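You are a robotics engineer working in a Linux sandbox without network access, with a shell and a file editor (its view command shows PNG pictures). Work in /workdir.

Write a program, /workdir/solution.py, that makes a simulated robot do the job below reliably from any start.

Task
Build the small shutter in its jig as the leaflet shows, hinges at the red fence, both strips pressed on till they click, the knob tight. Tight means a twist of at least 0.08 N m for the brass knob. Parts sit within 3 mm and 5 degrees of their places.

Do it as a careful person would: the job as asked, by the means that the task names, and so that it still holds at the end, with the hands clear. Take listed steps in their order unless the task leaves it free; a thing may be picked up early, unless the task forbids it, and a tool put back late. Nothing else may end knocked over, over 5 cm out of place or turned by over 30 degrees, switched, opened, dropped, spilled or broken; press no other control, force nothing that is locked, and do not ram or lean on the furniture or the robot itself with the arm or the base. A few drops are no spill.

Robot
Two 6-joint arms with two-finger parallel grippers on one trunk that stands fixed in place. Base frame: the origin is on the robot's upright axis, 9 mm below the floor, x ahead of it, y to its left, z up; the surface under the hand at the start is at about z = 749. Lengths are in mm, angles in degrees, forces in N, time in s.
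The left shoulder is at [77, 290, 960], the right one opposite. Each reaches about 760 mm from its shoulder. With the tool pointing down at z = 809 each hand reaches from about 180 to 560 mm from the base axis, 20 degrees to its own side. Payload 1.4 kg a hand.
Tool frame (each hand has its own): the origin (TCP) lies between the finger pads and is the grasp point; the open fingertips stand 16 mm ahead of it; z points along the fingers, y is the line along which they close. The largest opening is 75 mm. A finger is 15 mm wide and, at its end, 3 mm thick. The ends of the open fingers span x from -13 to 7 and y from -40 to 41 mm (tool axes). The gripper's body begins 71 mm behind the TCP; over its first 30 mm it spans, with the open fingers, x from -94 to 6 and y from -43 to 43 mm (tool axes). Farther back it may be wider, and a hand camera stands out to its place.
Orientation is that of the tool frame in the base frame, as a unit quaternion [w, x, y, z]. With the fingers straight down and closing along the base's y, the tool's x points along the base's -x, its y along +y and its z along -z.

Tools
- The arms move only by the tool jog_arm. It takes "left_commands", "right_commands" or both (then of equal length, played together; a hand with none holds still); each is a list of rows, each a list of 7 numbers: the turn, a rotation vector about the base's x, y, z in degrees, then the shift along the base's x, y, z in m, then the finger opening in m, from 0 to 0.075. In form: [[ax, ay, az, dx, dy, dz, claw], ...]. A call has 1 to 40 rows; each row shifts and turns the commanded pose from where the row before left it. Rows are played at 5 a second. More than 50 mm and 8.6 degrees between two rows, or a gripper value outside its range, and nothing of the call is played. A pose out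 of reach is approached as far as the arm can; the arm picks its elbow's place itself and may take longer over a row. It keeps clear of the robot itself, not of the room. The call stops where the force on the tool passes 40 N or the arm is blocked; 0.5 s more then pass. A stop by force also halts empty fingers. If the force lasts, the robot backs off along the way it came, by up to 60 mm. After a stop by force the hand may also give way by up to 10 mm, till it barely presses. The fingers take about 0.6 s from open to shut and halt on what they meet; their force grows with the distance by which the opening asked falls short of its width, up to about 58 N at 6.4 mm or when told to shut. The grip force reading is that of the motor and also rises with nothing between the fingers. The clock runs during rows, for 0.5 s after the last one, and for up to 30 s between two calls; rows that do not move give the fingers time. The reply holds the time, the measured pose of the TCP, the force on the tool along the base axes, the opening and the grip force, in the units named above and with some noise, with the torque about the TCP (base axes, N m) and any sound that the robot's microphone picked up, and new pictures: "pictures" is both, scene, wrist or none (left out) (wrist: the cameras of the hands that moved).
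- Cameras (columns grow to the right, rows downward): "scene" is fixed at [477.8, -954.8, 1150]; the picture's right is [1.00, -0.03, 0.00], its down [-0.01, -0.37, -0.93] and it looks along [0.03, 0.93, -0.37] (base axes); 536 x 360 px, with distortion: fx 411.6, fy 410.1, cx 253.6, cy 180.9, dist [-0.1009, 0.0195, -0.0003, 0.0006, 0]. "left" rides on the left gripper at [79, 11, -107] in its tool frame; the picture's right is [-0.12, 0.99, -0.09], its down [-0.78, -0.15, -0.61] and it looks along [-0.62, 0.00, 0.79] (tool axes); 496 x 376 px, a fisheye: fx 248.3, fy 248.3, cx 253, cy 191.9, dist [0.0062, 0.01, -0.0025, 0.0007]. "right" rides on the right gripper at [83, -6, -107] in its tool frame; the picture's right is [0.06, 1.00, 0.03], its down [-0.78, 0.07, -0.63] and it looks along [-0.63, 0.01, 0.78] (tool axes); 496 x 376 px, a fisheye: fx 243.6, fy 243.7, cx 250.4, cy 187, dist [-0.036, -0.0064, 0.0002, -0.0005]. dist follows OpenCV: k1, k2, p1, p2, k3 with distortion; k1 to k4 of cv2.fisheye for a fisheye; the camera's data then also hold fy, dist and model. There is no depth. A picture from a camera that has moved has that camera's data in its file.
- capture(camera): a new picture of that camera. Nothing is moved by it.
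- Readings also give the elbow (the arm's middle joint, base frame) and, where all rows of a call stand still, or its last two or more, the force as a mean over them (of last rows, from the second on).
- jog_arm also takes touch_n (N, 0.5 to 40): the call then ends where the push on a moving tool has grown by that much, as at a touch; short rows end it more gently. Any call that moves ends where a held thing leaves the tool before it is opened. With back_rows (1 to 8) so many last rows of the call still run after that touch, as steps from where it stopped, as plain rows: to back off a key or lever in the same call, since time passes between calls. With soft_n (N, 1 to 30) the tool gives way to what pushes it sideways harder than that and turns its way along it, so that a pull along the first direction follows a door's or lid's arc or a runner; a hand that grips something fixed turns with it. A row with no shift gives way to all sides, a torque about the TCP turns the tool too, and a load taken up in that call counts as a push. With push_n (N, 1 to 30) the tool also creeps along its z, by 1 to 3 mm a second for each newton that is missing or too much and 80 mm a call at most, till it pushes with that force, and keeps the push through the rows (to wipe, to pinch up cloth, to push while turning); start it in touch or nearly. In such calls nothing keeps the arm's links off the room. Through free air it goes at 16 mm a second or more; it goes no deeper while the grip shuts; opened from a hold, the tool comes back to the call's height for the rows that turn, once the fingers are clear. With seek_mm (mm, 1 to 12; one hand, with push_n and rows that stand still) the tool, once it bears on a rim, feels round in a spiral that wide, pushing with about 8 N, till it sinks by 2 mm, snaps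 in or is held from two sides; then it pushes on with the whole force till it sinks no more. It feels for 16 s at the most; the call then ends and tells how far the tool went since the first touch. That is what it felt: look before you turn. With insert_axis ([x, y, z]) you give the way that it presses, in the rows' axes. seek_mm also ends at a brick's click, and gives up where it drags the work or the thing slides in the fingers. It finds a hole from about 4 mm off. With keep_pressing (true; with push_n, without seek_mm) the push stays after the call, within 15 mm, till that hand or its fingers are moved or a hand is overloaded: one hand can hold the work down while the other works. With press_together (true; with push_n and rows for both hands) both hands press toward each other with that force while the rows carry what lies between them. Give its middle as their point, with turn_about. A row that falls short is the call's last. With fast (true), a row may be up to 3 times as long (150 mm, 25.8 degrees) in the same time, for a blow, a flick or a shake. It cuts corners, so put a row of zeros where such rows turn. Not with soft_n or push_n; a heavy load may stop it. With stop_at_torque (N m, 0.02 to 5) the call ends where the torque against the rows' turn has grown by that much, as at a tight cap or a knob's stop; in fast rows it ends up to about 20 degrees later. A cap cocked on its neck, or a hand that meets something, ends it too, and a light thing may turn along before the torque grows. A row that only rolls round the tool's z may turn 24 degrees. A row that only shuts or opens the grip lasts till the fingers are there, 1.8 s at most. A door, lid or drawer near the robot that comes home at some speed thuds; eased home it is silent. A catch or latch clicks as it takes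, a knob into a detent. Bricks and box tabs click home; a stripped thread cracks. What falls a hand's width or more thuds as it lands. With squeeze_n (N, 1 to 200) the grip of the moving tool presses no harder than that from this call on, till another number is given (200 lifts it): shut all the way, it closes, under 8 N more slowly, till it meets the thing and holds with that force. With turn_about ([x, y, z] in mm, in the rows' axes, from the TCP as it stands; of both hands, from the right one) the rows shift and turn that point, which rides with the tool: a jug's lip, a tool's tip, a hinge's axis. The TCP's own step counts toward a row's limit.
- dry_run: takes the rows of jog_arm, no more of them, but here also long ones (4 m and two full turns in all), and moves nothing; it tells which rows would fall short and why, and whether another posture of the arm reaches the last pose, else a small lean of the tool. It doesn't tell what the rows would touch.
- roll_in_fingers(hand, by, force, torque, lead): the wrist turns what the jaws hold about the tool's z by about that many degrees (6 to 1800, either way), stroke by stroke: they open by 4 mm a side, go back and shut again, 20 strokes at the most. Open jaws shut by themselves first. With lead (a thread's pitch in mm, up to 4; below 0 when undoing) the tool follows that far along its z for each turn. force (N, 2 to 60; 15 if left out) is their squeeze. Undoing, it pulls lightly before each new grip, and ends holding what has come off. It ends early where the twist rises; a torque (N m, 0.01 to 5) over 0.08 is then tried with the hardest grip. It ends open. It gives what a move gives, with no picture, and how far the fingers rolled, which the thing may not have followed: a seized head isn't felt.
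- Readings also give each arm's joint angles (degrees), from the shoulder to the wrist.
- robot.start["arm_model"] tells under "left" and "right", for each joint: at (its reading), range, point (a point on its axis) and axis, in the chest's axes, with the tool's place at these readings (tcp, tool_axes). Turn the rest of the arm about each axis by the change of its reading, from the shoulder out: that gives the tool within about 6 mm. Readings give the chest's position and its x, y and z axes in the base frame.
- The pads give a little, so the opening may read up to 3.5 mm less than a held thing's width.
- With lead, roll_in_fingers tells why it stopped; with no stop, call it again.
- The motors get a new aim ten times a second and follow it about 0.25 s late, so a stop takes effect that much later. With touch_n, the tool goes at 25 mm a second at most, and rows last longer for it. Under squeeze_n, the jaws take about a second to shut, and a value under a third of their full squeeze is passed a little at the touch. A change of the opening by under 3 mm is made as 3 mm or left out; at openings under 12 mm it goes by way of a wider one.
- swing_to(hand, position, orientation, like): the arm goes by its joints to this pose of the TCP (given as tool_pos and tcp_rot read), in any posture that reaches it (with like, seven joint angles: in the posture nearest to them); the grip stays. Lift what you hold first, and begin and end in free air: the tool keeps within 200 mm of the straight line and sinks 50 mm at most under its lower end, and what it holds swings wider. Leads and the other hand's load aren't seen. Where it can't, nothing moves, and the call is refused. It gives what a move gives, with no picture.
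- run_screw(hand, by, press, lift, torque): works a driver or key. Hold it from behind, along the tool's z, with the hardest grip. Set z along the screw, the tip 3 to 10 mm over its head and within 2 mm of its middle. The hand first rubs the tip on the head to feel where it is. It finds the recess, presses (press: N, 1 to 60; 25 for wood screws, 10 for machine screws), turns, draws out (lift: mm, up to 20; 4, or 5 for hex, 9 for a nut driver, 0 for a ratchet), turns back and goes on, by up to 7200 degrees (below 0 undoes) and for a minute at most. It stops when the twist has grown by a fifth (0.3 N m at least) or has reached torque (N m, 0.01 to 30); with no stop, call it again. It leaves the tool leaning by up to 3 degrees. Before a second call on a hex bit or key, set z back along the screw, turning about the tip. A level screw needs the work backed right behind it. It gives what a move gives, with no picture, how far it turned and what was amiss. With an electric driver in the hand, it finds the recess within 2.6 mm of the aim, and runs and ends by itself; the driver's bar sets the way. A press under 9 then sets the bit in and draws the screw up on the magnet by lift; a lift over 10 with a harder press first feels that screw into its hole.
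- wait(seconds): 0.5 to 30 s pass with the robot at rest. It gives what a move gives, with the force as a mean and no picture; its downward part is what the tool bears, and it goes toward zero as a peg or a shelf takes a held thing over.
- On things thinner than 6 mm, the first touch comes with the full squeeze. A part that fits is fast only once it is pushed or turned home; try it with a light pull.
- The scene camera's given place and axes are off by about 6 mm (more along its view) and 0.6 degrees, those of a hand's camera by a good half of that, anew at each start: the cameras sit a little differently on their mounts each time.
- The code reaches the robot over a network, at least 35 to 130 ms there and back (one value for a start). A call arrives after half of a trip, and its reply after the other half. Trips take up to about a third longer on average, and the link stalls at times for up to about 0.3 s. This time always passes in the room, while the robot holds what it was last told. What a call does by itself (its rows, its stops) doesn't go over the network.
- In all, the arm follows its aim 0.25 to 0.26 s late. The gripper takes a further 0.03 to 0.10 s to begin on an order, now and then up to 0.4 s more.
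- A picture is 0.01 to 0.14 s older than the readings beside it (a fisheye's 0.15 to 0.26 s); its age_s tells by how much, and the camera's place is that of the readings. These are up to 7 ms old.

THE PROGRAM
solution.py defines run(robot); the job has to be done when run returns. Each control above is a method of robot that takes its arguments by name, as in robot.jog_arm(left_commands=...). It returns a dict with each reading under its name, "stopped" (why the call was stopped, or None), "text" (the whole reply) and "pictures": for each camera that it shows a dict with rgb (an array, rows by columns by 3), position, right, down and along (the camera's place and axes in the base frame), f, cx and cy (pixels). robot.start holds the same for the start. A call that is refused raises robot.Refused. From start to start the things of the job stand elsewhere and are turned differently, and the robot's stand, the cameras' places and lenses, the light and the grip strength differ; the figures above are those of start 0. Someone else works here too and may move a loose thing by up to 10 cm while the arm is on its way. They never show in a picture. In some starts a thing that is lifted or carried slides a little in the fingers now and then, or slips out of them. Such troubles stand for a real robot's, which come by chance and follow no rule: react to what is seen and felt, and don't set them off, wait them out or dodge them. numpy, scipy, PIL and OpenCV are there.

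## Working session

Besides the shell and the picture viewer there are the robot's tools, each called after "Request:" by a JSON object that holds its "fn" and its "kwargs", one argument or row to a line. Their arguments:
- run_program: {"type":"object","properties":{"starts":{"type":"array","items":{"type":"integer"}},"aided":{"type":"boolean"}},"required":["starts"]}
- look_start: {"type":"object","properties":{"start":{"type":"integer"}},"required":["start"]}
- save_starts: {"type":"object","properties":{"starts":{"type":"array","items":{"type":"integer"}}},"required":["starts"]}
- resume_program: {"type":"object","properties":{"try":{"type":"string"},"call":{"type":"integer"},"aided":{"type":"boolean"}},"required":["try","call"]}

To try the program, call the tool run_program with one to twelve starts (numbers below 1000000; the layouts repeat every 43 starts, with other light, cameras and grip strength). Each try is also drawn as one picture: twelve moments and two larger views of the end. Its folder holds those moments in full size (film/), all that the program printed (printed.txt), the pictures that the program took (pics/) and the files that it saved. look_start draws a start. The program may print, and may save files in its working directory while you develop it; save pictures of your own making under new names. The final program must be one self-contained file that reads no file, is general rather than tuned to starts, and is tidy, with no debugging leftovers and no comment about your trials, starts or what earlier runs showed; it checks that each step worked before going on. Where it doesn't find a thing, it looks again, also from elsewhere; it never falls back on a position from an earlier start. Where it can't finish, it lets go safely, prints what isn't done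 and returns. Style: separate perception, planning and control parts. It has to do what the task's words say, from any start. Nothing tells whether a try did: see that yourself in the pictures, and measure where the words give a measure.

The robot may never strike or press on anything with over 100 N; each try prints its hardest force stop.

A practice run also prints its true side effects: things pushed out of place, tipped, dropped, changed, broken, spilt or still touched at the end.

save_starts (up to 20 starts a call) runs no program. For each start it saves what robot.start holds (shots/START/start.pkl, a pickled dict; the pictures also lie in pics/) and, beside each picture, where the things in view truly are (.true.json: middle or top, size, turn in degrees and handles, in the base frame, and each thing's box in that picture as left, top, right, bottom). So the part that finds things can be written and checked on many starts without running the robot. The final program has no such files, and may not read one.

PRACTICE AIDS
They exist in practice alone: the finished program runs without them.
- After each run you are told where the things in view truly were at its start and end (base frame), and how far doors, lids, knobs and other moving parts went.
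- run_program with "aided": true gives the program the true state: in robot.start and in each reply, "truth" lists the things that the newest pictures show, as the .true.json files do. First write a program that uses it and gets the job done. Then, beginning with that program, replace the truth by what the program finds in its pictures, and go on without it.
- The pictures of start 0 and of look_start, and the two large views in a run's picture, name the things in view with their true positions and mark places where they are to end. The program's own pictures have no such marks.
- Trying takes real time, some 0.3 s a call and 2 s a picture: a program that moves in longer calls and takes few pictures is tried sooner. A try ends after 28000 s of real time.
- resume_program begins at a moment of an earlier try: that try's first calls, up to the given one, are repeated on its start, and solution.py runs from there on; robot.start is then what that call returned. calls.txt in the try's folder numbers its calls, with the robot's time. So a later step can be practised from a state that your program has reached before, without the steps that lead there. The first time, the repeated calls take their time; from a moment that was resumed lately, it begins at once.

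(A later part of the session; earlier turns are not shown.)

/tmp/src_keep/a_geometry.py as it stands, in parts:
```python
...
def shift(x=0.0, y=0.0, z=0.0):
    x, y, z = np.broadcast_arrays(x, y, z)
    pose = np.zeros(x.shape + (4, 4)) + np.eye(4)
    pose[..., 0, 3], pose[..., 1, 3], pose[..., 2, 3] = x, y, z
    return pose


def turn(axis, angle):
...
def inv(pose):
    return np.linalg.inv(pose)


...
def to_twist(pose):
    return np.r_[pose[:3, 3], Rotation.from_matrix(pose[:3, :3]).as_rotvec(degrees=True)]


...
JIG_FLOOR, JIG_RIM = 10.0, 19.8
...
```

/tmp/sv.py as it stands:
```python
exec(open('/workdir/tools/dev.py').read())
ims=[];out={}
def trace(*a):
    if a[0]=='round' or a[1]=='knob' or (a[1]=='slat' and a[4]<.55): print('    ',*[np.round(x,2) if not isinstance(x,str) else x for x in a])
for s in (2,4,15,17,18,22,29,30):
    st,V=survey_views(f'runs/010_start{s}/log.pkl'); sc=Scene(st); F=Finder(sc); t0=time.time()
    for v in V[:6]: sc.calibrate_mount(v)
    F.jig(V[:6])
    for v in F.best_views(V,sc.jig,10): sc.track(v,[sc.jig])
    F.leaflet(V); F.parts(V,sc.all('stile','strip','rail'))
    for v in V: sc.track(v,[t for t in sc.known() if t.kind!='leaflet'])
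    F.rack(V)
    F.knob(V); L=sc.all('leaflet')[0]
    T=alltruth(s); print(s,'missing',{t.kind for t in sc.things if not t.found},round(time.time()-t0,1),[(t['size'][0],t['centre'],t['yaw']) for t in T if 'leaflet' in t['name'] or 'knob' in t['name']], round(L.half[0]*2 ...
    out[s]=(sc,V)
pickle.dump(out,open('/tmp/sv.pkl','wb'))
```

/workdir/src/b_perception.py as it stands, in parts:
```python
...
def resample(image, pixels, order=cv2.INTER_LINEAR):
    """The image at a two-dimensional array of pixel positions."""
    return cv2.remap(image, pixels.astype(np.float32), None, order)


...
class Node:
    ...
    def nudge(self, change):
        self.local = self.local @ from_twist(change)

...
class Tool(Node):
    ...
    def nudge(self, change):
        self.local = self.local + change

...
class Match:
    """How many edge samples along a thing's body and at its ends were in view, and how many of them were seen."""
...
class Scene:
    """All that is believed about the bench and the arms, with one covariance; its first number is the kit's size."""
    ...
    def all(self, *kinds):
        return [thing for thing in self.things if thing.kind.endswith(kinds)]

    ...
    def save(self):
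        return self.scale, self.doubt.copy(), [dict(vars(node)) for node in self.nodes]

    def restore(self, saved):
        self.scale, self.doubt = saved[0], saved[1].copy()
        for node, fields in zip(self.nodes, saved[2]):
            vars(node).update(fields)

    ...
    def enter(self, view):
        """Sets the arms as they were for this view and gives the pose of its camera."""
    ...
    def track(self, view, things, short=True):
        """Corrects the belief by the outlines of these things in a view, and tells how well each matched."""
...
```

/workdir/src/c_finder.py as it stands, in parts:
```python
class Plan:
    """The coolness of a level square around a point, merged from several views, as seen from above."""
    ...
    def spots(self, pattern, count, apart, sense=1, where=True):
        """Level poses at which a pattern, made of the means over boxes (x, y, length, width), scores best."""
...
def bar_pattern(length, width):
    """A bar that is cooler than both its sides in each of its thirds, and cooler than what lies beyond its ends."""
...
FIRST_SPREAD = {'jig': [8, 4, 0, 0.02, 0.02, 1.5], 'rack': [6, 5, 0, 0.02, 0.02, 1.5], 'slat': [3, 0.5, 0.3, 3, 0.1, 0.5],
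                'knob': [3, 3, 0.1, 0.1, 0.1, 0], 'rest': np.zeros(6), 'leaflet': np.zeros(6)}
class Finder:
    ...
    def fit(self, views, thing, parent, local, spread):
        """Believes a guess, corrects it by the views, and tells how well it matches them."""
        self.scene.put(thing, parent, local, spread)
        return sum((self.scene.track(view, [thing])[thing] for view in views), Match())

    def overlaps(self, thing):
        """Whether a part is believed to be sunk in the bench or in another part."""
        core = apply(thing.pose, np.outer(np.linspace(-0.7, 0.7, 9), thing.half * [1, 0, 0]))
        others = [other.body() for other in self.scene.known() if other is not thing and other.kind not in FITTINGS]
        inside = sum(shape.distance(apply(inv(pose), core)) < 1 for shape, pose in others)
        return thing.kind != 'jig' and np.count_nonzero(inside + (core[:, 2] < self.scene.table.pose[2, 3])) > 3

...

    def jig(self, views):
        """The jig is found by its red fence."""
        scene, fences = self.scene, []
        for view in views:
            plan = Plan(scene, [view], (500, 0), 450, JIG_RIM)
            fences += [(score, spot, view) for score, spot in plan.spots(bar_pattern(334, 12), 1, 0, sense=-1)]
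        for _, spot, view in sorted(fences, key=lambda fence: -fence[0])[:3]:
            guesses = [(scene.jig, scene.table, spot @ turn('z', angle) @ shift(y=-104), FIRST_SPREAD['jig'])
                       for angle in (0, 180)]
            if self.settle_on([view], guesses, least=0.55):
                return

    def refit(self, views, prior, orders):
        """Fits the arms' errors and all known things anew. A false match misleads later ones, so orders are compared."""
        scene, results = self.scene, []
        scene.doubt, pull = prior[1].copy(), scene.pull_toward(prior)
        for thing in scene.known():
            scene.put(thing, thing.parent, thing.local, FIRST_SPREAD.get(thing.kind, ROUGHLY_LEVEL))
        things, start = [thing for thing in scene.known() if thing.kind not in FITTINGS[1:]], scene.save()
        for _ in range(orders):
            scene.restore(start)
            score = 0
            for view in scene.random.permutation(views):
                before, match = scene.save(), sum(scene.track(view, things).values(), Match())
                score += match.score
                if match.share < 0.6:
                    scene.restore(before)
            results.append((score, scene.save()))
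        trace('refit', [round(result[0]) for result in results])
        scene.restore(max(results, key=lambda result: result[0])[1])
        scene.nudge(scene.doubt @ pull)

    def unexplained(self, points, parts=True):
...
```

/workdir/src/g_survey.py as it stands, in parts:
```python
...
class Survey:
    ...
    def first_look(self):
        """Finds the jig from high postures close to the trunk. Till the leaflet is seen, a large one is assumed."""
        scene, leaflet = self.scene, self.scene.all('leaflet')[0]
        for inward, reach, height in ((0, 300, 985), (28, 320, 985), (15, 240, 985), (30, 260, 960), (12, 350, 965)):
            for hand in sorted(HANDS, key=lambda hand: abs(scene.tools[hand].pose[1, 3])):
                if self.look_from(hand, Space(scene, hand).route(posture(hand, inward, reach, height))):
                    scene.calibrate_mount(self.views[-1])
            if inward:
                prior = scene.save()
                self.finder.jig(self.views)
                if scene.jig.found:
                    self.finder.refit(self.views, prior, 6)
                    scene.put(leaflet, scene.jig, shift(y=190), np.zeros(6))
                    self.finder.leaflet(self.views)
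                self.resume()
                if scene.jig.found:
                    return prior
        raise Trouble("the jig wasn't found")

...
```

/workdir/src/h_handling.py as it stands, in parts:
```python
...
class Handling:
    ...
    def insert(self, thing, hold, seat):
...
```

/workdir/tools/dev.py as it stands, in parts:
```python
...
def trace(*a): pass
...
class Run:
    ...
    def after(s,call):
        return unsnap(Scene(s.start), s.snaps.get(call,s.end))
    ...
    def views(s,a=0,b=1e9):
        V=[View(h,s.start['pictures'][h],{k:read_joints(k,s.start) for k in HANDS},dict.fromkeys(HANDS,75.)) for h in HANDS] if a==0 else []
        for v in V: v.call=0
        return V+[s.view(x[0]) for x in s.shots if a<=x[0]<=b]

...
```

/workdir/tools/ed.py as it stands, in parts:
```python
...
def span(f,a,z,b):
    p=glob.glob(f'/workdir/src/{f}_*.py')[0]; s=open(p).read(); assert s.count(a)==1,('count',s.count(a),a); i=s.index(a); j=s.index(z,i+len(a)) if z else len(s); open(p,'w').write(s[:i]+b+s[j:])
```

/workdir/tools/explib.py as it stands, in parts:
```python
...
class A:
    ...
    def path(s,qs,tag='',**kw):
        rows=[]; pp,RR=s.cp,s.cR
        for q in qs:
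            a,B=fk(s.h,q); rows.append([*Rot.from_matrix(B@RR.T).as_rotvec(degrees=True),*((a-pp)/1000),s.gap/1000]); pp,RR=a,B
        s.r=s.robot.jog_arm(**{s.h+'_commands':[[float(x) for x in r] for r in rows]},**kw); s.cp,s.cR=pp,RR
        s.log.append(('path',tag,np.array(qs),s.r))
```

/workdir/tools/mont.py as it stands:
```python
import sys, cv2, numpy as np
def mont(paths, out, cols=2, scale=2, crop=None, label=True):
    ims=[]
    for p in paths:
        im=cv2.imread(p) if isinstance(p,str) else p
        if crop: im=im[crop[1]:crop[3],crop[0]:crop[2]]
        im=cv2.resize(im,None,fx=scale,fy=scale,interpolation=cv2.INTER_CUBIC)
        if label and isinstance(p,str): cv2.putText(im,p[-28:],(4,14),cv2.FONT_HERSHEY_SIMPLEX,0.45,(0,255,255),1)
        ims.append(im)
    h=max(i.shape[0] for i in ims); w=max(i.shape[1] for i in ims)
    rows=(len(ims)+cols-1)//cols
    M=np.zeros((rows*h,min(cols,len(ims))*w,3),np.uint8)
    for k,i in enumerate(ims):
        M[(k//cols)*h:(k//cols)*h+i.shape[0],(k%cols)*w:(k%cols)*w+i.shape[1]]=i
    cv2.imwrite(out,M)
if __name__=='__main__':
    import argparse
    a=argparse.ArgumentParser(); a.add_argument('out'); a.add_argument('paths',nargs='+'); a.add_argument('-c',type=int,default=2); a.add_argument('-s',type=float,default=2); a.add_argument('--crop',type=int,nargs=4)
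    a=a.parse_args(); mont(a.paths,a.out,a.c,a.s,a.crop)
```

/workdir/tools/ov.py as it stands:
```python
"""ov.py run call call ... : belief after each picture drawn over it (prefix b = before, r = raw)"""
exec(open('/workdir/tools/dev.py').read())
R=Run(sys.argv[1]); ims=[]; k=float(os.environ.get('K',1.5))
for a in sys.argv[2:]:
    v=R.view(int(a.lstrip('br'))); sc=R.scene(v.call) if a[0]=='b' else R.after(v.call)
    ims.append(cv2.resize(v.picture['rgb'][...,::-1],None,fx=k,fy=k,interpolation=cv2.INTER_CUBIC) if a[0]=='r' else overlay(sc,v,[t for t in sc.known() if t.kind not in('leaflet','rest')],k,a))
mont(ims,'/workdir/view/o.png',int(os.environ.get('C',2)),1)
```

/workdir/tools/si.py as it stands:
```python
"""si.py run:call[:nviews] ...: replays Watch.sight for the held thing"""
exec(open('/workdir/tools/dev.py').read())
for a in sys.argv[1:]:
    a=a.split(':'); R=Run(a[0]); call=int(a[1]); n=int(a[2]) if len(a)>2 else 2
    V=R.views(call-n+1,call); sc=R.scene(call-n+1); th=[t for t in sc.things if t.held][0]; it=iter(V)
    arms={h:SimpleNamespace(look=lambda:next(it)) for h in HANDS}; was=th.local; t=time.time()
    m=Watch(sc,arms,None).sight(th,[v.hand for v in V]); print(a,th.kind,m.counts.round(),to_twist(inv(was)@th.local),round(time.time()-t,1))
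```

```bash
cd /workdir && cat > tools/en.py <<'E'
"""en.py RUN...: ends counts at every sight of a stile"""
exec(open('/workdir/tools/dev.py').read())
for name in sys.argv[1:]:
    R=Run(name); out=[]; L=[l for l in open(R.dir+'/trace.txt')]
    calls={}
    for l in L:
        c=int(l.split('|')[0])
        if ' sight ' in l and 'stile' in l: calls[c]='studded stile' if 'studded' in l else 'hinged stile'
    for c,k in list(calls.items())[:int(os.environ.get('N',22))]:
        n=sum(1 for l in L if l.startswith('%d|'%c) and ' fixed ' in l); n=min(n,2)
        if c not in R.snaps: continue
        sc=R.after(c); th=sc.all(k)[0]; V=R.views(c-n+1,c)
        m=sum((sc.track(v,[th])[th] for v in V),Match())
        out.append('%s%d%s:%d/%d%s'%(k[0],c,'*'*th.held,m.ends_seen,m.ends,'!!'*bool(m.ends_amiss)))
    print(name,' '.join(out),flush=True)
E
timeout 550 python3 tools/en.py 041_start40 041_start15 041_start16 041_start18 041_start23 041_start26 041_start34 041_start35 041_start39 041_start42 041_start43 036_start8 036_start14
```

```text
041_start40 s51:1/27!! s54:0/15!! s60*:9/31 s69:2/27!! s71:0/15!! s80*:10/87!! s83*:10/86!! s89*:9/83!! s94*:11/81!! s101*:15/117!! s104*:19/109!! s109*:15/90!! s116*:13/110!! s122*:14/109!! s127*:16/73!! s132*:0/0 s140:1/28!! s143:0/15!! s151*:11/92!! s155*:9/85!! s160*:12/85!! s165*:8/87!!
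041_start15 h31:79/84 h33:9/10 h41*:64/74 h47*:65/71 h51:45/50 h56:136/145 s59:25/32 s62:10/17 s68*:0/0 s75:48/50 s77:0/0 s85*:68/75 s89*:65/71 s92*:66/71 s95:42/44 s100:117/121
041_start16 s31:27/35 s33:0/0 s41*:60/70 s46*:63/70 s49:57/59 s54:94/105 h57:30/35 h59:7/13 h67*:75/89 h71*:73/90 h74*:72/90 h77:63/74 h82:93/109
041_start18 s31:21/22 s33:0/0 s41*:84/106 s45*:85/100 s48:71/79 s53:105/116 h57:34/37 h59:0/0 h68*:78/103 h74*:86/102 h77*:88/105 h81:71/80 h86:101/116
041_start23 h31:23/31 h34:13/18 h43*:63/77 h49*:71/76 h53*:73/76 h57:54/59 h62:96/107 s65:30/35 s69:15/25 s80*:68/80 s86*:66/75 s89:50/57 s94:105/116
041_start26 h31:29/35 h34:0/0 h42*:73/95 h48*:75/92 h51*:76/92 h55:64/73 h60:96/109 s63:16/17 s66:0/0 s72*:0/0 s81:28/35 s84:0/0 s92*:57/79 s98*:46/69 s102:51/54 s107:78/92
041_start34 h31:29/37 h33:0/0 h41*:80/104 h45*:80/103 h49:62/74 h54:99/109 s57:31/37 s59:0/0 s67*:61/78 s71*:69/80 s74:51/62 s79:86/89
041_start35 s47:20/30 s49:13/17 s56*:5/7 s63:10/19 s66:10/15 s74*:74/87 s80*:61/77 s85*:64/79 s89:54/64 s94:72/89 h97:36/42 h99:17/22 h108*:6/8 h117:45/47 h121:0/0 h131*:35/58 h135*:42/57 h138:39/50 h143:103/119
041_start39 s64:30/35 s67:0/0 s75*:59/70 s80*:61/70 s83:56/57 s88:99/105 h91:29/34 h93:0/0 h101*:64/77 h107*:65/77 h113*:67/75 h116:57/62 h121:81/89
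041_start42 h45:22/29 h47:12/17 h56*:56/78 h61*:65/76 h64*:63/76 h68:52/57 h73:99/115 s76:32/35 s78:0/0 s84*:0/0 s91:25/29 s95:0/0 s112:18/28 s114:11/16 s123*:67/83 s127*:78/94 s130:71/79 s135:103/117
041_start43 h48:42/49 h50:0/0 h58*:56/67 h63*:57/63 h67*:61/65 h72*:59/64 h77:44/49 h82:101/106 s85:32/41 s89:11/12 s95*:11/12 s103:36/37 s108:0/0 s119*:47/62 s124*:46/65 s128:43/51 s133:89/95
036_start8 s47:24/29 s50:12/17 s56*:0/0 s66:25/32 s68:0/0 s76*:61/79 s82*:72/85 s85:60/75 s90:90/104 h93:27/35 h96:3/10 h103*:0/0 h110:67/81 h112:68/81 h121*:99/122 h127*:104/127 h131*:105/128 h135:89/95 h140:115/126
036_start14 s48:9/19 s50:11/15 s56*:8/12 s65:5/9 s67:4/7 s75*:92/102 s81*:87/98 s85*:86/98 s89:76/82 s94:103/114 h97:45/53 h99:53/71 h110*:74/96 h116*:74/100 h120:71/80 h125:84/98
```

```bash
cd /workdir; timeout 200 python3 tools/si.py 041_start40:80 041_start40:60:1; cut -c1-250 runs/041_start41/trace.txt | grep -v "rack \[" | head -70
```

```text
['041_start40', '80'] studded stile [201. 167. 116. 103.] [61.52 -0.01 -4.66  2.85 -1.34 -0.61] 3.0
['041_start40', '60', '1'] studded stile [90. 56. 31. 10.] [-4.45 -1.22 -8.29 -1.26  5.14 -0.92] 0.2
8|10 guess 2 jig [ 682. -137.   -0.] 52/88
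8|10 refit [-10, -84, -80, -5, -87, -92]
28|74 refit [-115, -24, -21, -113]
28|74 guess 6 three-hole strip [ 455. -537.   16.] 308/339 two-hole strip [ 455. -537.   16.] 295/322 studded stile [ 437. -533.   15.] 161/603 studded stile [ 433. -532.   15.] 211/781
28|74 marks three-hole strip 0.03 0.01 0.01
28|74 guess 1 two-hole strip [ 464. -539.   16.] 300/329
28|74 guess 5 three-hole strip [ 453. -477.   16.] 301/349 hinged stile [ 450. -475.   14.] 244/575 studded stile [ 450. -477.   14.] 196/638
28|74 marks three-hole strip 0.02 0.01 0.01
28|74 guess 5
28|74 guess 5 three-hole strip [716. 298.  16.] 216/443 studded stile [724. 299.  14.] 260/787
28|74 guess 5
28|74 guess 5
28|74 through three-hole strip 21.40 22.00
28|74 guess 5
28|74 guess 1 cross rail [680. 310.   7.] 358/395
28|74 guess 1 cross rail [ 404. -492.    7.] 179/302
28|74 guess 1
28|74 guess 1 cross rail [631. 135.   8.] 336/343
28|74 refit [1029, 965]
28|74 guess 5 three-hole strip [ 475. -478.   17.] 301/355 studded stile [ 471. -474.   15.] 279/584 hinged stile [ 472. -476.   15.] 244/574 studded stile [ 473. -477.   15.] 273/676
28|74 marks three-hole strip 0.01 0.01 0.01
28|74 guess 5 studded stile [ 461. -372.   15.] 393/542 hinged stile [ 462. -372.   15.] 272/414 studded stile [ 462. -372.   15.] 266/418 hinged stile [ 459. -367.   15.] 312/579
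28|74 marks studded stile 0.04 0.03 0.07
28|74 guess 5 studded stile [ 457. -276.   15.] 335/450 hinged stile [ 470. -275.   15.] 314/441 studded stile [ 465. -276.   15.] 339/574 three-hole strip [ 448. -277.   17.] 160/244
28|74 marks studded stile 0.01 0.00 0.23
28|74 guess 1 hinged stile [ 443. -277.   15.] 404/433
28|74 guess 3
28|74 through three-hole strip 52.97 56.00
28|74 guess 3
28|74 guess 3
28|74 guess 3
28|74 refit [1366, 1426]
28|74 guess 3 three-hole strip [ 476. -470.   16.] 319/368 studded stile [ 474. -466.   15.] 299/608 studded stile [ 477. -469.   15.] 203/697
28|74 marks three-hole strip 0.01 0.01 0.00
28|74 guess 3 studded stile [ 458. -364.   15.] 399/553 studded stile [ 459. -364.   15.] 276/427 three-hole strip [ 457. -364.   16.] 69/246
28|74 marks studded stile 0.07 0.02 0.07
28|74 guess 1 three-hole strip [ 457. -362.   16.] 78/245
28|74 guess 3 three-hole strip [ 475. -465.   16.] 311/364 studded stile [ 474. -462.   15.] 226/589 studded stile [ 475. -463.   15.] 196/675
28|74 marks three-hole strip 0.01 0.01 0.01
28|74 guess 3
28|74 guess 3 studded stile [ 457. -369.   15.] 400/556 studded stile [ 456. -372.   15.] 153/502
28|74 marks studded stile 0.06 0.02 0.07
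28|74 guess 1 three-hole strip [ 457. -365.   16.] 70/246
28|74 guess 3
28|74 guess 3
28|74 guess 10 knob [ 655. -287.   13.] 41/48 knob [ 655. -287.   13.] 39/48 knob [ 583. -411.   13.] 21/50 knob [ 359. -529.   13.] 17/49
28|74 through knob 5.82 7.00
28|74 guess 6 knob [ 655. -287.   13.] 41/48 knob [ 655. -287.   13.] 38/48 knob [ 583. -410.   13.] 20/50 knob [ 359. -530.   13.] 19/50
28|74 !survey 16 {'three-hole strip', 'studded stile', 'rest'}
40|144 refit [3776, 3726, 3784, 3709]
40|144 guess 3 three-hole strip [ 475. -469.   16.] 321/370 studded stile [ 477. -468.   15.] 203/610 studded stile [ 477. -468.   15.] 194/694
40|144 marks three-hole strip 0.01 0.01 0.00
40|144 guess 3 studded stile [ 458. -363.   15.] 399/551 studded stile [ 458. -363.   15.] 275/427 three-hole strip [ 457. -363.   16.] 70/248
40|144 marks studded stile 0.06 0.02 0.07
40|144 guess 1 three-hole strip [ 452. -357.   16.] 80/242
40|144 guess 3
40|144 guess 3
40|144 guess 3
40|144 guess 3
40|144 through three-hole strip 0.00 0.00
40|144 guess 3 three-hole strip [ 563. -116.   16.] 73/155
40|144 guess 3 three-hole strip [ 475. -469.   16.] 322/370 studded stile [ 477. -468.   15.] 198/610 studded stile [ 477. -468.   15.] 195/695
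40|144 marks three-hole strip 0.01 0.01 0.00
40|144 guess 3 studded stile [ 458. -363.   15.] 400/552 studded stile [ 458. -363.   15.] 272/427 three-hole strip [ 457. -363.   16.] 69/247
40|144 marks studded stile 0.06 0.02 0.07
40|144 guess 1 three-hole strip [ 452. -357.   16.] 78/242
40|144 guess 3
40|144 guess 3
40|144 guess 3
40|144 guess 3
```

```bash
cd /workdir && rm -f view/o.png; cat tools/pl.py; timeout 200 python3 tools/pl.py 041_start41
```

```text
"""pl.py run[:a:b] ...: top-down colour plan with known things"""
exec(open('/workdir/tools/dev.py').read())
ims=[]
for arg in sys.argv[1:]:
    name,*ab=arg.split(':'); R=Run(name)
    last=int(ab[1]) if ab else max(int(l.split('|')[0]) for l in open(R.dir+'/trace.txt') if '!survey' in l)
    V=R.views(int(ab[0]) if ab else 0,last); sc=R.after(last); reach=int(ab[4]) if len(ab)>4 else 620
    mid=[float(x) for x in ab[2:4]] if len(ab)>2 else apply(sc.jig.pose,[0,80,0])
    P=[Plan(sc,V,mid,reach,10,lambda v:np.log(v.picture['rgb'][...,c].astype(np.float32)+12)) for c in (2,1,0)]
    im=np.exp(np.dstack([p.coolness for p in P])); im=np.uint8((im/np.percentile(im,98)*255).clip(0,255))
    cv2.drawContours(im,cv2.findContours(np.uint8(Finder(sc).unexplained(P[0].points)),cv2.RETR_LIST,cv2.CHAIN_APPROX_SIMPLE)[0],-1,(255,0,255),1)
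    if len(ab)<3: im=im[:,100:400]
    ims.append(np.ascontiguousarray(im.transpose(1,0,2)[::-1,::-1]))
mont(ims,'/workdir/view/o.png',int(os.environ.get('C',2)),float(os.environ.get('K',1.5)))Traceback (most recent call last):
  File "/workdir/tools/pl.py", line 9, in <module>
    P=[Plan(sc,V,mid,reach,10,lambda v:np.log(v.picture['rgb'][...,c].astype(np.float32)+12)) for c in (2,1,0)]
       ~~~~^^^^^^^^^^^^^^^^^^^^^^^^^^^^^^^^^^^^^^^^^^^^^^^^^^^^^^^^^^^^^^^^^^^^^^^^^^^^^^^^^^
TypeError: Plan.__init__() takes 6 positional arguments but 7 were given
```

View /workdir/view/o.png

```text
The path /workdir/view/o.png does not exist. Please provide a valid path.
```

```bash
cd /workdir && python3 - <<'E'
import re
s=open('tools/pl.py').read()
s=s.replace("""P=[Plan(sc,V,mid,reach,10,lambda v:np.log(v.picture['rgb'][...,c].astype(np.float32)+12)) for c in (2,1,0)]""","""P=[type('P',(Plan,),{'sample':lambda s,v,px,c=c:resample(np.log(v.picture['rgb'][...,c].astype(np.float32)+12),px)})(sc,V,mid,reach,10) for c in (2,1,0)]""").replace('p.coolness','p.values')
open('tools/pl.py','w').write(s)
E
rm -f view/o.png; C=3 K=1.1 python3 tools/ov.py 041_start41 r2 r4 r6 r8 10 12
```

```text
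(no output)
```

View /workdir/view/o.png

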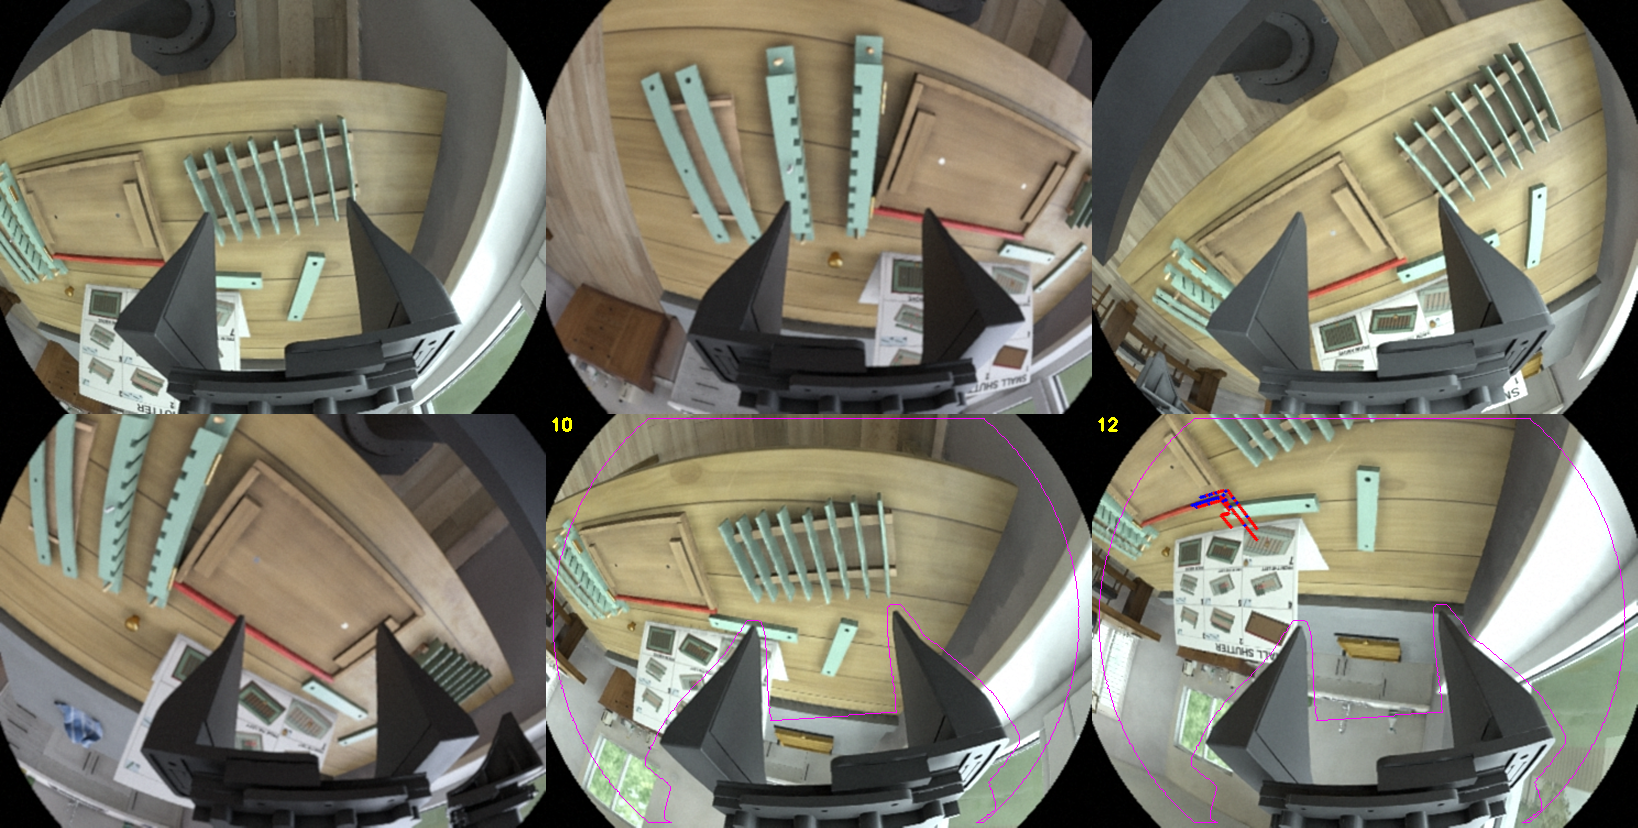

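```bash
cd /workdir && for f in runs/0{36,37,38,41}_*/trace.txt; do echo -n "$(echo $f | cut -d/ -f2): "; head -2 $f | cut -d' ' -f2- | tr '\n' ' ' | sed 's/\[[^]]*\.\]//g'; echo; done; cat tools/sv.py
```

```text
036_start0: guess 2 jig  240/299 jig  91/93 refit [793, 796, 801, 672, 797, 797] 
036_start1: guess 2 jig  363/433 jig  169/332 refit [860, 862, 870, 860, 870, 867] 
036_start11: guess 2 jig  352/405 jig  133/212 refit [807, 811, 805, 813, 812, 811] 
036_start12: guess 2 jig  84/109 jig  0/0 refit [743, 827, 693, 726, 740, 818] 
036_start14: guess 2 jig  296/357 jig  119/161 refit [840, 832, 835, 851, 829, 841] 
036_start17: guess 2 jig  331/383 jig  130/147 refit [914, 919, 918, 921, 919, 920] 
036_start2: guess 2 jig  321/390 jig  126/156 refit [751, 731, 739, 736, 730, 751] 
036_start27: guess 2 jig  237/252 jig  13/24 refit [839, 820, 807, 837, 831, 819] 
036_start3: guess 2 jig  288/355 jig  87/89 refit [615, 802, 773, 770, 801, 661] 
036_start4: guess 2 jig  312/403 jig  164/415 refit [635, 525, 491, 631, 633, 510] 
036_start5: guess 2 jig  310/384 jig  161/334 refit [792, 796, 797, 803, 792, 796] 
036_start8: guess 2 jig  262/382 jig  113/233 refit [569, 810, 662, 802, 804, 778] 
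037_start13: guess 2 jig  393/465 jig  49/309 refit [764, 768, 767, 771, 763, 764] 
037_start16: guess 2 jig  345/426 jig  62/389 refit [900, 808, 902, 843, 877, 873] 
037_start21: guess 2 jig  265/307 jig  42/64 refit [861, 879, 873, 853, 853, 732] 
037_start22: guess 2 jig  358/461 jig  43/294 refit [846, 952, 935, 692, 645, 761] 
037_start25: guess 2 jig  324/356 jig  90/92 refit [855, 852, 846, 850, 852, 853] 
037_start26: guess 2 jig  303/386 jig  146/222 refit [697, 698, 700, 698, 702, 704] 
037_start6: guess 2 jig  285/357 jig  145/174 refit [583, 570, 566, 564, 557, 580] 
037_start7: guess 2 jig  371/429 jig  200/421 refit [823, 832, 856, 825, 848, 850] 
038_start28: guess 2 jig  158/202 jig  32/69 refit [366, 465, 384, 574, 661, 686] 
038_start29: guess 2 jig  230/282 jig  46/72 refit [697, 689, 691, 689, 684, 698] 
038_start30: guess 2 jig  240/278 jig  45/106 refit [829, 806, 826, 794, 823, 827] 
038_start31: guess 2 jig  267/329 refit [847, 840, 842, 844, 840, 846] 
038_start32: guess 2 jig  150/218 jig  52/105 refit [841, 836, 723, 624, 837, 833] 
038_start33: guess 2 jig  232/256 jig  16/91 refit [704, 715, 712, 701, 655, 636] 
038_start34: guess 2 jig  259/345 jig  191/459 refit [616, 615, 625, 613, 533, 531] 
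038_start35: guess 2 jig  114/167 jig  3/16 refit [302, 123, 468, 320, 452, 430] 
038_start36: guess 2 jig  301/397 jig  114/155 refit [676, 677, 676, 674, 683, 679] 
038_start37: guess 2 jig  351/444 jig  127/308 refit [860, 867, 863, 887, 881, 876] 
038_start38: guess 2 jig  357/455 jig  151/274 refit [870, 872, 873, 872, 871, 872] 
038_start39: guess 2 jig  283/338 jig  96/147 refit [855, 848, 857, 848, 848, 853] 
041_start15: guess 2 jig  267/292 jig  41/82 refit [707, 653, 706, 713, 714, 717] 
041_start16: guess 2 jig  350/425 refit [904, 877, 899, 833, 873, 882] 
041_start18: guess 2 jig  319/404 jig  184/336 refit [679, 673, 682, 676, 672, 681] 
041_start23: guess 2 jig  412/487 jig  161/335 refit [815, 811, 774, 822, 758, 826] 
041_start26: guess 2 jig  302/388 jig  144/224 refit [694, 697, 702, 695, 694, 697] 
041_start34: guess 2 jig  259/344 jig  179/456 refit [620, 618, 618, 615, 615, 615] 
041_start35: guess 2 jig  117/178 jig  6/12 refit [214, 130, 331, 440, 374, 237] 
041_start39: guess 2 jig  277/335 jig  92/147 refit [859, 865, 858, 864, 867, 861] 
041_start40: guess 2 guess 2 
041_start41: guess 2 jig  52/88 refit [-10, -84, -80, -5, -87, -92] 
041_start42: guess 2 jig  332/424 jig  166/365 refit [931, 935, 923, 934, 931, 925] 
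041_start43: guess 2 jig  269/335 jig  85/99 refit [740, 734, 719, 718, 553, 729] 
"""sv.py runs...: replays the survey on recorded views and checks it against the truth"""
exec(open('/workdir/tools/dev.py').read())
if os.environ.get('T'):
    def trace(*a): print(*['%.2f'%x if isinstance(x,float) else x for x in a])
def replay(name):
    R=Run(name); last=max(int(l.split('|')[0]) for l in open(R.dir+'/trace.txt') if '!survey' in l); V=R.views(1,last); sc=Scene(R.start)
    class S(Survey):
        def look_from(s,hand,route):
            if V: s.views.append(V.pop(0)); sc.enter(s.views[-1])
            return True
        def cover(s,points,wanted,most):
            for _ in range(most): s.look_from(0,0)
    s=S(sc,None,R.start); s.find_kit(); return R,sc,s,last
def check(R,sc,s,last):
    T={}
    for c in R.calls[:last]:
        for t in c[2].get('truth',[]): T[(t['name'],tuple(t['centre'][:2]))]=t
    A=[];B=[];bad=[];size=0;K=[]
    for t in sc.known():
        c=[x for x in T.values() if x['name'].endswith(t.kind) and t.kind not in FITTINGS]
        if not c: continue
        mid=apply(t.body()[1],(t.shape.low+t.shape.high)/2); x=min(c,key=lambda x:norm(x['centre']-mid)); K.append(t.kind); A.append(mid); B.append(x['centre'])
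        if 'stile' in t.kind:
            size=x['size'][0]/310
            if abs((yaw(t.pose)-x['yaw']+180)%360-180)>20: bad.append('FLIP '+t.kind)
    A=np.array(A);B=np.array(B); r=Rotation.align_vectors(B-B.mean(0),A-A.mean(0))[0]; e=norm(r.apply(A-A.mean(0))-B+B.mean(0))
    M={}; bad+=[(k,a.round()) for k,a,x in zip(K,A,e) if x>max(6,.6*e.max())]
    for v in s.views:
        sv=sc.save()
        for t,m in sc.track(v,[t for t in sc.known() if t.kind not in FITTINGS[1:]]).items(): M[t.kind]=M.get(t.kind,Match())+m
        sc.restore(sv)
    return 'err %.1f/%.1f dz %.1f scale %+.3f+-%.3f'%(e.mean(),e.max(),(A-B).mean(0)[2],sc.scale-size,sc.doubt[0,0]**.5),' '.join('%s %d'%(k[:3],100*m.share) for k,m in M.items()),bad,[t.kind for t in sc.things if not t.found]
if __name__=='__main__':
  for name in sys.argv[1:]:
    t0=time.process_time(); R,sc,s,last=replay(name); t1=time.process_time()-t0
    print(name[4:],len(s.views),'%.0fs'%t1,*check(R,sc,s,last),flush=True)
    pickle.dump(dict(start=R.start,scene=sc),open(f'/workdir/data/scene_{int(name.split("start")[1])%43}.pkl','wb'))
```

```bash
cd /workdir && cat > /tmp/e.py <<'E'
import sys; sys.path.insert(0,'tools'); from ed import *
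span('c',"    def jig(self, views):","    def refit(self",'''    def jig(self, views, prior):
        """The jig lies to one side of its red fence. Each view gives guesses, and the best are tested on all views."""
        scene, fits, results = self.scene, [], [(0, prior)]
        for view in views:
            fences = Plan(scene, [view], (500, 0), 450, JIG_RIM).spots(bar_pattern(334, 12), 1, 0, sense=-1)
            for (_, spot), angle in itertools.product(fences, (0, 180)):
                match = self.fit([view], scene.jig, scene.table, spot @ turn('z', angle) @ shift(y=-104), FIRST_SPREAD['jig'])
                fits.append((match.score, scene.save()))
                scene.restore(prior)
        for _, belief in sorted(fits, key=lambda fit: -fit[0])[:3]:
            scene.restore(belief)
            match = self.refit(views, prior, 3)
            results += [(match.score, scene.save())] * bool(match.share > 0.6 and match.seen > 500)
        scene.restore(max(results, key=lambda result: result[0])[1])

''')
sub('c',"""            score = 0
            for view in scene.random.permutation(views):
                before, match = scene.save(), sum(scene.track(view, things).values(), Match())
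                score += match.score
                if match.share < 0.6:
                    scene.restore(before)
            results.append((score, scene.save()))
        trace('refit', [round(result[0]) for result in results])
        scene.restore(max(results, key=lambda result: result[0])[1])
        scene.nudge(scene.doubt @ pull)
""","""            overall = Match()
            for view in scene.random.permutation(views):
                before, match = scene.save(), sum(scene.track(view, things).values(), Match())
                overall += match
                if match.share < 0.6:
                    scene.restore(before)
            results.append((overall, scene.save()))
        trace('refit', *['%d/%d' % (result[0].seen, result[0].total) for result in results])
        overall, belief = max(results, key=lambda result: result[0].score)
        scene.restore(belief)
        scene.nudge(scene.doubt @ pull)
        return overall
""")
sub('c',"return thing.kind != 'jig' and np.count_nonzero","return np.count_nonzero")
sub('g',"self.finder.jig(self.views)","self.finder.jig(self.views, prior)")
sub('g',"self.finder.refit(self.views, prior, 6)","self.finder.refit(self.views, prior, 3)")
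E
python3 /tmp/e.py; sed -n '/def jig/,/def refit/p' src/c_finder.py | tail -4; cat > tools/jg.py <<'E'
"""jg.py runs: replays the first look"""
exec(open('/workdir/tools/dev.py').read())
out=[]
def trace(*a): out.append(' '.join(map(str,a[1:])))
for name in sys.argv[1:]:
    R=Run(name); V=R.views(1,20); sc=Scene(R.start); out.clear(); t0=time.process_time()
    class S(Survey):
        def look_from(s,hand,route):
            s.views.append(V.pop(0)); sc.enter(s.views[-1]); return True
    s=S(sc,None,R.start); s.first_look(); e=R.after(10**9)
    print(name,len(s.views),'%.0fs'%(time.process_time()-t0),' | '.join(out),to_twist(inv(e.jig.pose)@sc.jig.pose)[[0,1,2,5]].round(0),'%.3f'%(sc.scale-e.scale),flush=True)
E
(timeout 550 python3 tools/jg.py 041_start41 041_start40 041_start35 038_start35 038_start28 036_start12 038_start32 036_start0 036_start3 036_start8 > /tmp/a &  timeout 550 python3 tools/jg.py 036_start4 037_start6 037_start25 041_start43 041_start15 041_start34 036_start27 038_start33 037_start22 036_start14 > /tmp/b; wait); cat /tmp/a /tmp/b
```

```text
            results += [(match.score, scene.save())] * bool(match.share > 0.6 and match.seen > 500)
        scene.restore(max(results, key=lambda result: result[0])[1])

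    def refit(self, views, prior, orders):
041_start41 6 9s 1454/1965 1409/2020 1439/1982 | 1603/2050 1583/2028 1596/2037 | 1589/2030 1584/2029 1586/2025 | 1580/2021 1596/2037 1579/2022 [  32.  205.   -5. -180.] 0.007
041_start40 6 8s 854/1465 806/1476 907/1484 | 753/1538 1067/1573 1062/1590 | 181/515 187/526 202/525 | 1259/1490 1264/1485 1228/1473 [ 4. -9.  5. -0.] -0.016
041_start35 6 7s 1392/1685 1417/1720 1409/1711 | 1453/1765 1206/1708 1454/1765 | 1207/1590 1199/1702 1121/1766 | 1436/1748 1445/1759 1444/1757 [-1. -3.  3. -0.] -0.011
038_start35 6 7s 1411/1713 1393/1695 1404/1697 | 1142/1793 1233/1755 957/1867 | 1176/1693 1182/1701 1240/1762 | 1416/1721 1417/1726 1418/1730 [ 0.  8. -4.  0.] 0.003
038_start28 6 8s 1408/1991 1496/2010 1504/1971 | 1393/1996 1488/1988 1597/1988 | 814/1911 1391/1953 1284/2014 | 1580/1950 1576/1937 1578/1948 [ 2.  2.  2. -0.] -0.003
036_start12 6 7s 1809/2182 1715/2164 1811/2184 | 1834/2188 1829/2193 1825/2193 | 1819/2176 1802/2164 1823/2185 | 1815/2180 1809/2182 1812/2176 [-2. -1.  1.  0.] -0.000
038_start32 6 8s 1837/2216 1844/2234 1841/2235 | 1330/2345 1846/2232 1725/2230 | 1833/2224 1376/2360 1447/2243 | 1829/2212 1827/2212 1832/2211 [ 2. -1.  1. -0.] -0.000
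036_start0 6 8s 1813/2234 1813/2233 1814/2231 | 1799/2224 1804/2225 1809/2227 | 1836/2254 1857/2266 1818/2248 | 1826/2239 1829/2245 1833/2252 [-2.  1. -1.  0.] 0.004
036_start3 6 8s 1732/2351 1844/2318 1807/2330 | 1748/2358 1759/2366 1743/2366 | 1847/2307 1840/2321 1710/2355 | 1846/2332 1851/2337 1844/2321 [-0.  0.  2. -0.] -0.004
036_start8 6 7s 1772/2190 1773/2140 1773/2172 | 330/903 294/829 304/925 | 39/393 38/393 39/393 | 1761/2159 1767/2166 1769/2166 [ 0. -0.  1. -0.] -0.002
036_start4 6 8s 1552/2059 1571/2077 1555/2063 | 1594/2141 1576/2090 1579/2083 | 1560/2072 1545/2066 1558/2075 | 1563/2067 1566/2077 1562/2075 [-0.  1.  2. -0.] -0.008
037_start6 6 8s 1531/2123 1523/2123 1536/2160 | 1536/2132 1544/2133 1534/2134 | 1529/2150 1527/2139 1540/2133 | 1537/2133 1532/2130 1525/2160 [-1.  1.  0.  0.] -0.004
037_start25 6 7s 1818/2167 1841/2187 1839/2188 | 1847/2205 1850/2206 1861/2216 | 1857/2212 1851/2211 1853/2215 | 1855/2211 1845/2206 1856/2207 [0. 1. 1. 0.] 0.002
041_start43 6 7s 1624/1971 1633/1982 1618/1969 | 1632/1980 1631/1987 1579/1988 | 1565/1925 1595/1942 1453/1930 | 1621/1978 1632/1978 1621/1974 [-0.  3. -3.  0.] 0.007
041_start15 6 7s 1413/1726 1489/1726 1490/1727 | 1477/1708 1456/1690 1471/1706 | 293/634 295/634 259/709 | 1483/1714 1487/1708 1480/1711 [-0. -0. -1. -0.] -0.000
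041_start34 6 7s 1456/1869 1350/1896 1463/1870 | 1303/1870 1213/1866 1299/1867 | 1464/1874 1460/1867 1459/1873 | 1452/1863 1466/1871 1452/1864 [-0.  1. -2.  0.] 0.005
036_start27 6 7s 1791/2092 1805/2105 1789/2089 | 1728/2014 1733/2026 1767/2062 | 1277/2101 1267/2097 1289/2098 | 1797/2092 1797/2090 1792/2092 [-1. -2. -2. -0.] 0.000
038_start33 6 7s 1624/2028 1592/1995 1591/1967 | 1599/2012 1611/2017 1595/1990 | 1645/2053 1593/1969 1589/1963 | 1592/1989 1596/1987 1593/1984 [ 0. -0.  1. -0.] -0.001
037_start22 6 8s 2041/2455 2044/2455 2029/2444 | 1887/2465 2044/2472 2054/2474 | 1862/2465 2041/2453 1899/2468 | 2039/2445 2043/2448 2037/2447 [ 1.  1.  2. -0.] -0.005
036_start14 6 8s 1827/2195 1830/2201 1829/2195 | 1841/2209 1830/2211 1837/2210 | 1310/2274 1317/2275 1308/2281 | 1842/2203 1835/2210 1839/2213 [-0. -2.  3.  0.] -0.004
```

```bash
cd /workdir; (timeout 550 python3 tools/sv.py 041_start41 041_start40 > /tmp/a 2>&1 &  timeout 550 python3 tools/sv.py 041_start35 038_start35 > /tmp/b 2>&1; wait); cat /tmp/a /tmp/b | cut -c1-300;  awk -F'|' '$1>=135 && $1<=185' runs/041_start23/trace.txt | cut -c1-200 | grep -v fixed
```

```text
start41 22 95s err 78.6/552.5 dz 0.7 scale +0.002+-0.001 hin 89 stu 76 cro 92 two 86 thr 65 sla 87 kno 74 jig 76 [('cross rail', array([ 538., -448.,  756.]))] []
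start40 16 25s err 15.2/16.9 dz 2.6 scale -0.004+-0.002 hin 92 stu 86 cro 94 two 92 thr 91 sla 74 kno 89 jig 83 [('hinged stile', array([ 635., -211.,  765.])), ('studded stile', array([ 600., -316.,  771.])), ('cross rail', array([676., 281., 756.])), ('two-hole strip', array([ 541., -402.,  764.])
start35 16 28s err 3.1/4.7 dz 5.6 scale -0.008+-0.002 hin 90 stu 78 cro 91 two 82 thr 86 sla 56 kno 92 jig 81 [] []
start35 16 26s err 3.4/4.9 dz 4.3 scale -0.009+-0.002 hin 89 stu 79 cro 93 two 84 thr 87 sla 61 kno 90 jig 81 [] []
135|297 settle left 67.00 [ 0.39 -0.77  1.66] -0.14
136|297 sight cross rail [79. 68. 42. 34.] [ 0.87 -0.6  -0.08  0.01  0.01 -0.04]
136|297 sight cross rail [79. 68. 42. 35.] [ 1.34 -0.72 -0.13  0.01  0.   -0.01]
139|307 !dragged [-124.92   26.35   -0.  ] [-127.76   24.18   -1.82] [-0.2, 0.0, 2.8]
148|324 through cross rail 0.00 0.00
148|324 guess 2 cross rail [ 475. -306.   31.] 0/0 cross rail [547. 261.   7.] 154/454
148|324 guess 62 cross rail [546. 261.   7.] 111/112 cross rail [545. 261.   7.] 111/112 cross rail [545. 261.   7.] 111/112 cross rail [544. 260.   7.] 111/112
148|324 guess 40 cross rail [545. 260.   7.] 230/237 cross rail [546. 260.   7.] 230/237 cross rail [545. 260.   7.] 230/237 cross rail [545. 260.   7.] 230/237
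148|324 guess 6 cross rail [545. 260.   7.] 465/495 cross rail [545. 260.   7.] 464/495 cross rail [545. 260.   7.] 464/495 cross rail [545. 260.   7.] 464/495
148|324 !search cross rail 4 True [545. 260. 747.] [-0. -0.  1.]
154|341 through cross rail 0.00 0.00
154|341 guess 2 cross rail [ 475. -306.   31.] 0/0
154|341 guess 50 cross rail [542. 259.   8.] 172/200 cross rail [542. 258.   6.] 171/200 cross rail [543. 259.   9.] 172/201 cross rail [544. 259.   9.] 172/205
154|341 guess 6 cross rail [545. 260.   7.] 487/514 cross rail [545. 260.   8.] 441/456 cross rail [545. 260.   7.] 450/473 cross rail [545. 260.   7.] 453/479
154|341 !search cross rail 7 True [545. 260. 747.] [-0.   -0.02  1.  ]
154|341 moves [np.float64(62.5)]
154|341 move cross rail 62.48 False left left False False
156|358 sight cross rail [54. 54. 54. 53.] [-0.65 -0.39  0.17  0.3  -0.02 -0.06]
156|358 sight cross rail [54. 54. 54. 53.] [-1.04 -0.53  0.11  0.3  -0.01 -0.1 ]
157|361 settle left 79.00 [ 7.2   8.32 24.6 ] 1.17
158|364 settle left 79.00 [ 6.38  8.18 24.24] 0.92
159|367 settle left 79.00 [ 5.05  7.87 23.88] 0.72
160|369 settle left 79.00 [ 5.14  8.15 22.71] 0.58
161|369 sight cross rail [73. 73. 54. 53.] [ 1.16 -0.36 -0.19  0.34  0.19  0.11]
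161|369 sight cross rail [73. 73. 54. 53.] [ 1.76 -0.51 -0.19  0.38  0.19  0.15]
162|372 settle left 79.00 [ 5.29  6.82 27.47] 0.73
163|375 settle left 79.00 [ 4.28  6.74 24.78] 0.77
164|378 settle left 79.00 [ 3.29  6.64 21.99] 0.67
165|379 !reply jog_arm {'stopped': 'stopped in row 3 (left hand): the force on the tool passed its limit at 42 N (the readings are from after the stop); the commanded pose is now the measured one', 's
165|379 stopped left stopped in row 3 (left hand): the force on the tool passed its limit at 42 N (the readings are from after the stop); the commanded pose is now the measured one {}
165|379 !trouble the left arm met something
165|379 moves [np.float64(63.3)]
165|379 move cross rail 63.31 False left left False False
167|383 sight cross rail [54. 54. 48. 48.] [-0.64 -0.77  0.12  0.04 -0.02 -0.13]
167|383 sight cross rail [54. 54. 48. 48.] [-0.91 -0.92  0.11  0.06 -0.02 -0.16]
168|386 settle left 80.00 [ 0.92  0.71 47.88] 2.27
169|389 settle left 80.00 [-0.29  1.05 41.67] 2.38
170|390 !reply jog_arm {'stopped': 'stopped in row 4 (left hand): the force on the tool passed its limit at 43 N (the readings are from after the stop); the commanded pose is now the measured one', 's
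170|390 stopped left stopped in row 4 (left hand): the force on the tool passed its limit at 43 N (the readings are from after the stop); the commanded pose is now the measured one {}
170|390 !trouble the left arm met something
170|390 moves [np.float64(63.0)]
170|390 move cross rail 62.99 False left left False False
172|394 sight cross rail [60. 59. 18. 18.] [-0.06  0.43  0.08  0.26 -0.01 -0.06]
172|394 sight cross rail [60. 59. 18. 18.] [-0.19  0.5   0.08  0.26 -0.01 -0.07]
173|398 settle left 79.00 [ 6.07 -4.86 -3.85] -1.28
174|400 settle left 79.00 [ 3.47 -2.36 -1.39] -1.12
175|403 settle left 79.00 [ 0.78 -1.96 -4.31] -0.47
176|405 settle left 79.00 [ 1.02 -1.41 -0.22] -0.41
177|405 sight cross rail [47. 47. 54. 50.] [-0.24 -0.01 -0.14  0.04 -0.02 -0.01]
177|405 sight cross rail [47. 47. 54. 51.] [-0.33 -0.01 -0.18  0.05 -0.01 -0.02]
178|408 settle left 79.00 [ 0.79 -0.68 -1.59] -0.10
179|411 down -0.21 [-0.51  1.49  0.67 -0.23 -0.27  0.32]
180|412 gripped 30.10 30.86 [-0.11  1.57 -0.18 -0.21 -0.24  0.08]
181|415 moves [np.float64(60.9)]
181|415 move cross rail 60.88 True left left False False
183|420 sight cross rail [13. 13. 52. 40.] [ 0.06 -0.12 -0.    0.19 -0.14 -0.12]
183|420 sight cross rail [13. 13. 52. 41.] [ 0.04 -0.03 -0.01  0.26 -0.14 -0.18]
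184|423 settle left 58.00 [-0.64  0.35 -0.93] -0.22
185|425 set down [-2.18 -1.41  1.32 -0.12  0.11  0.08]
```

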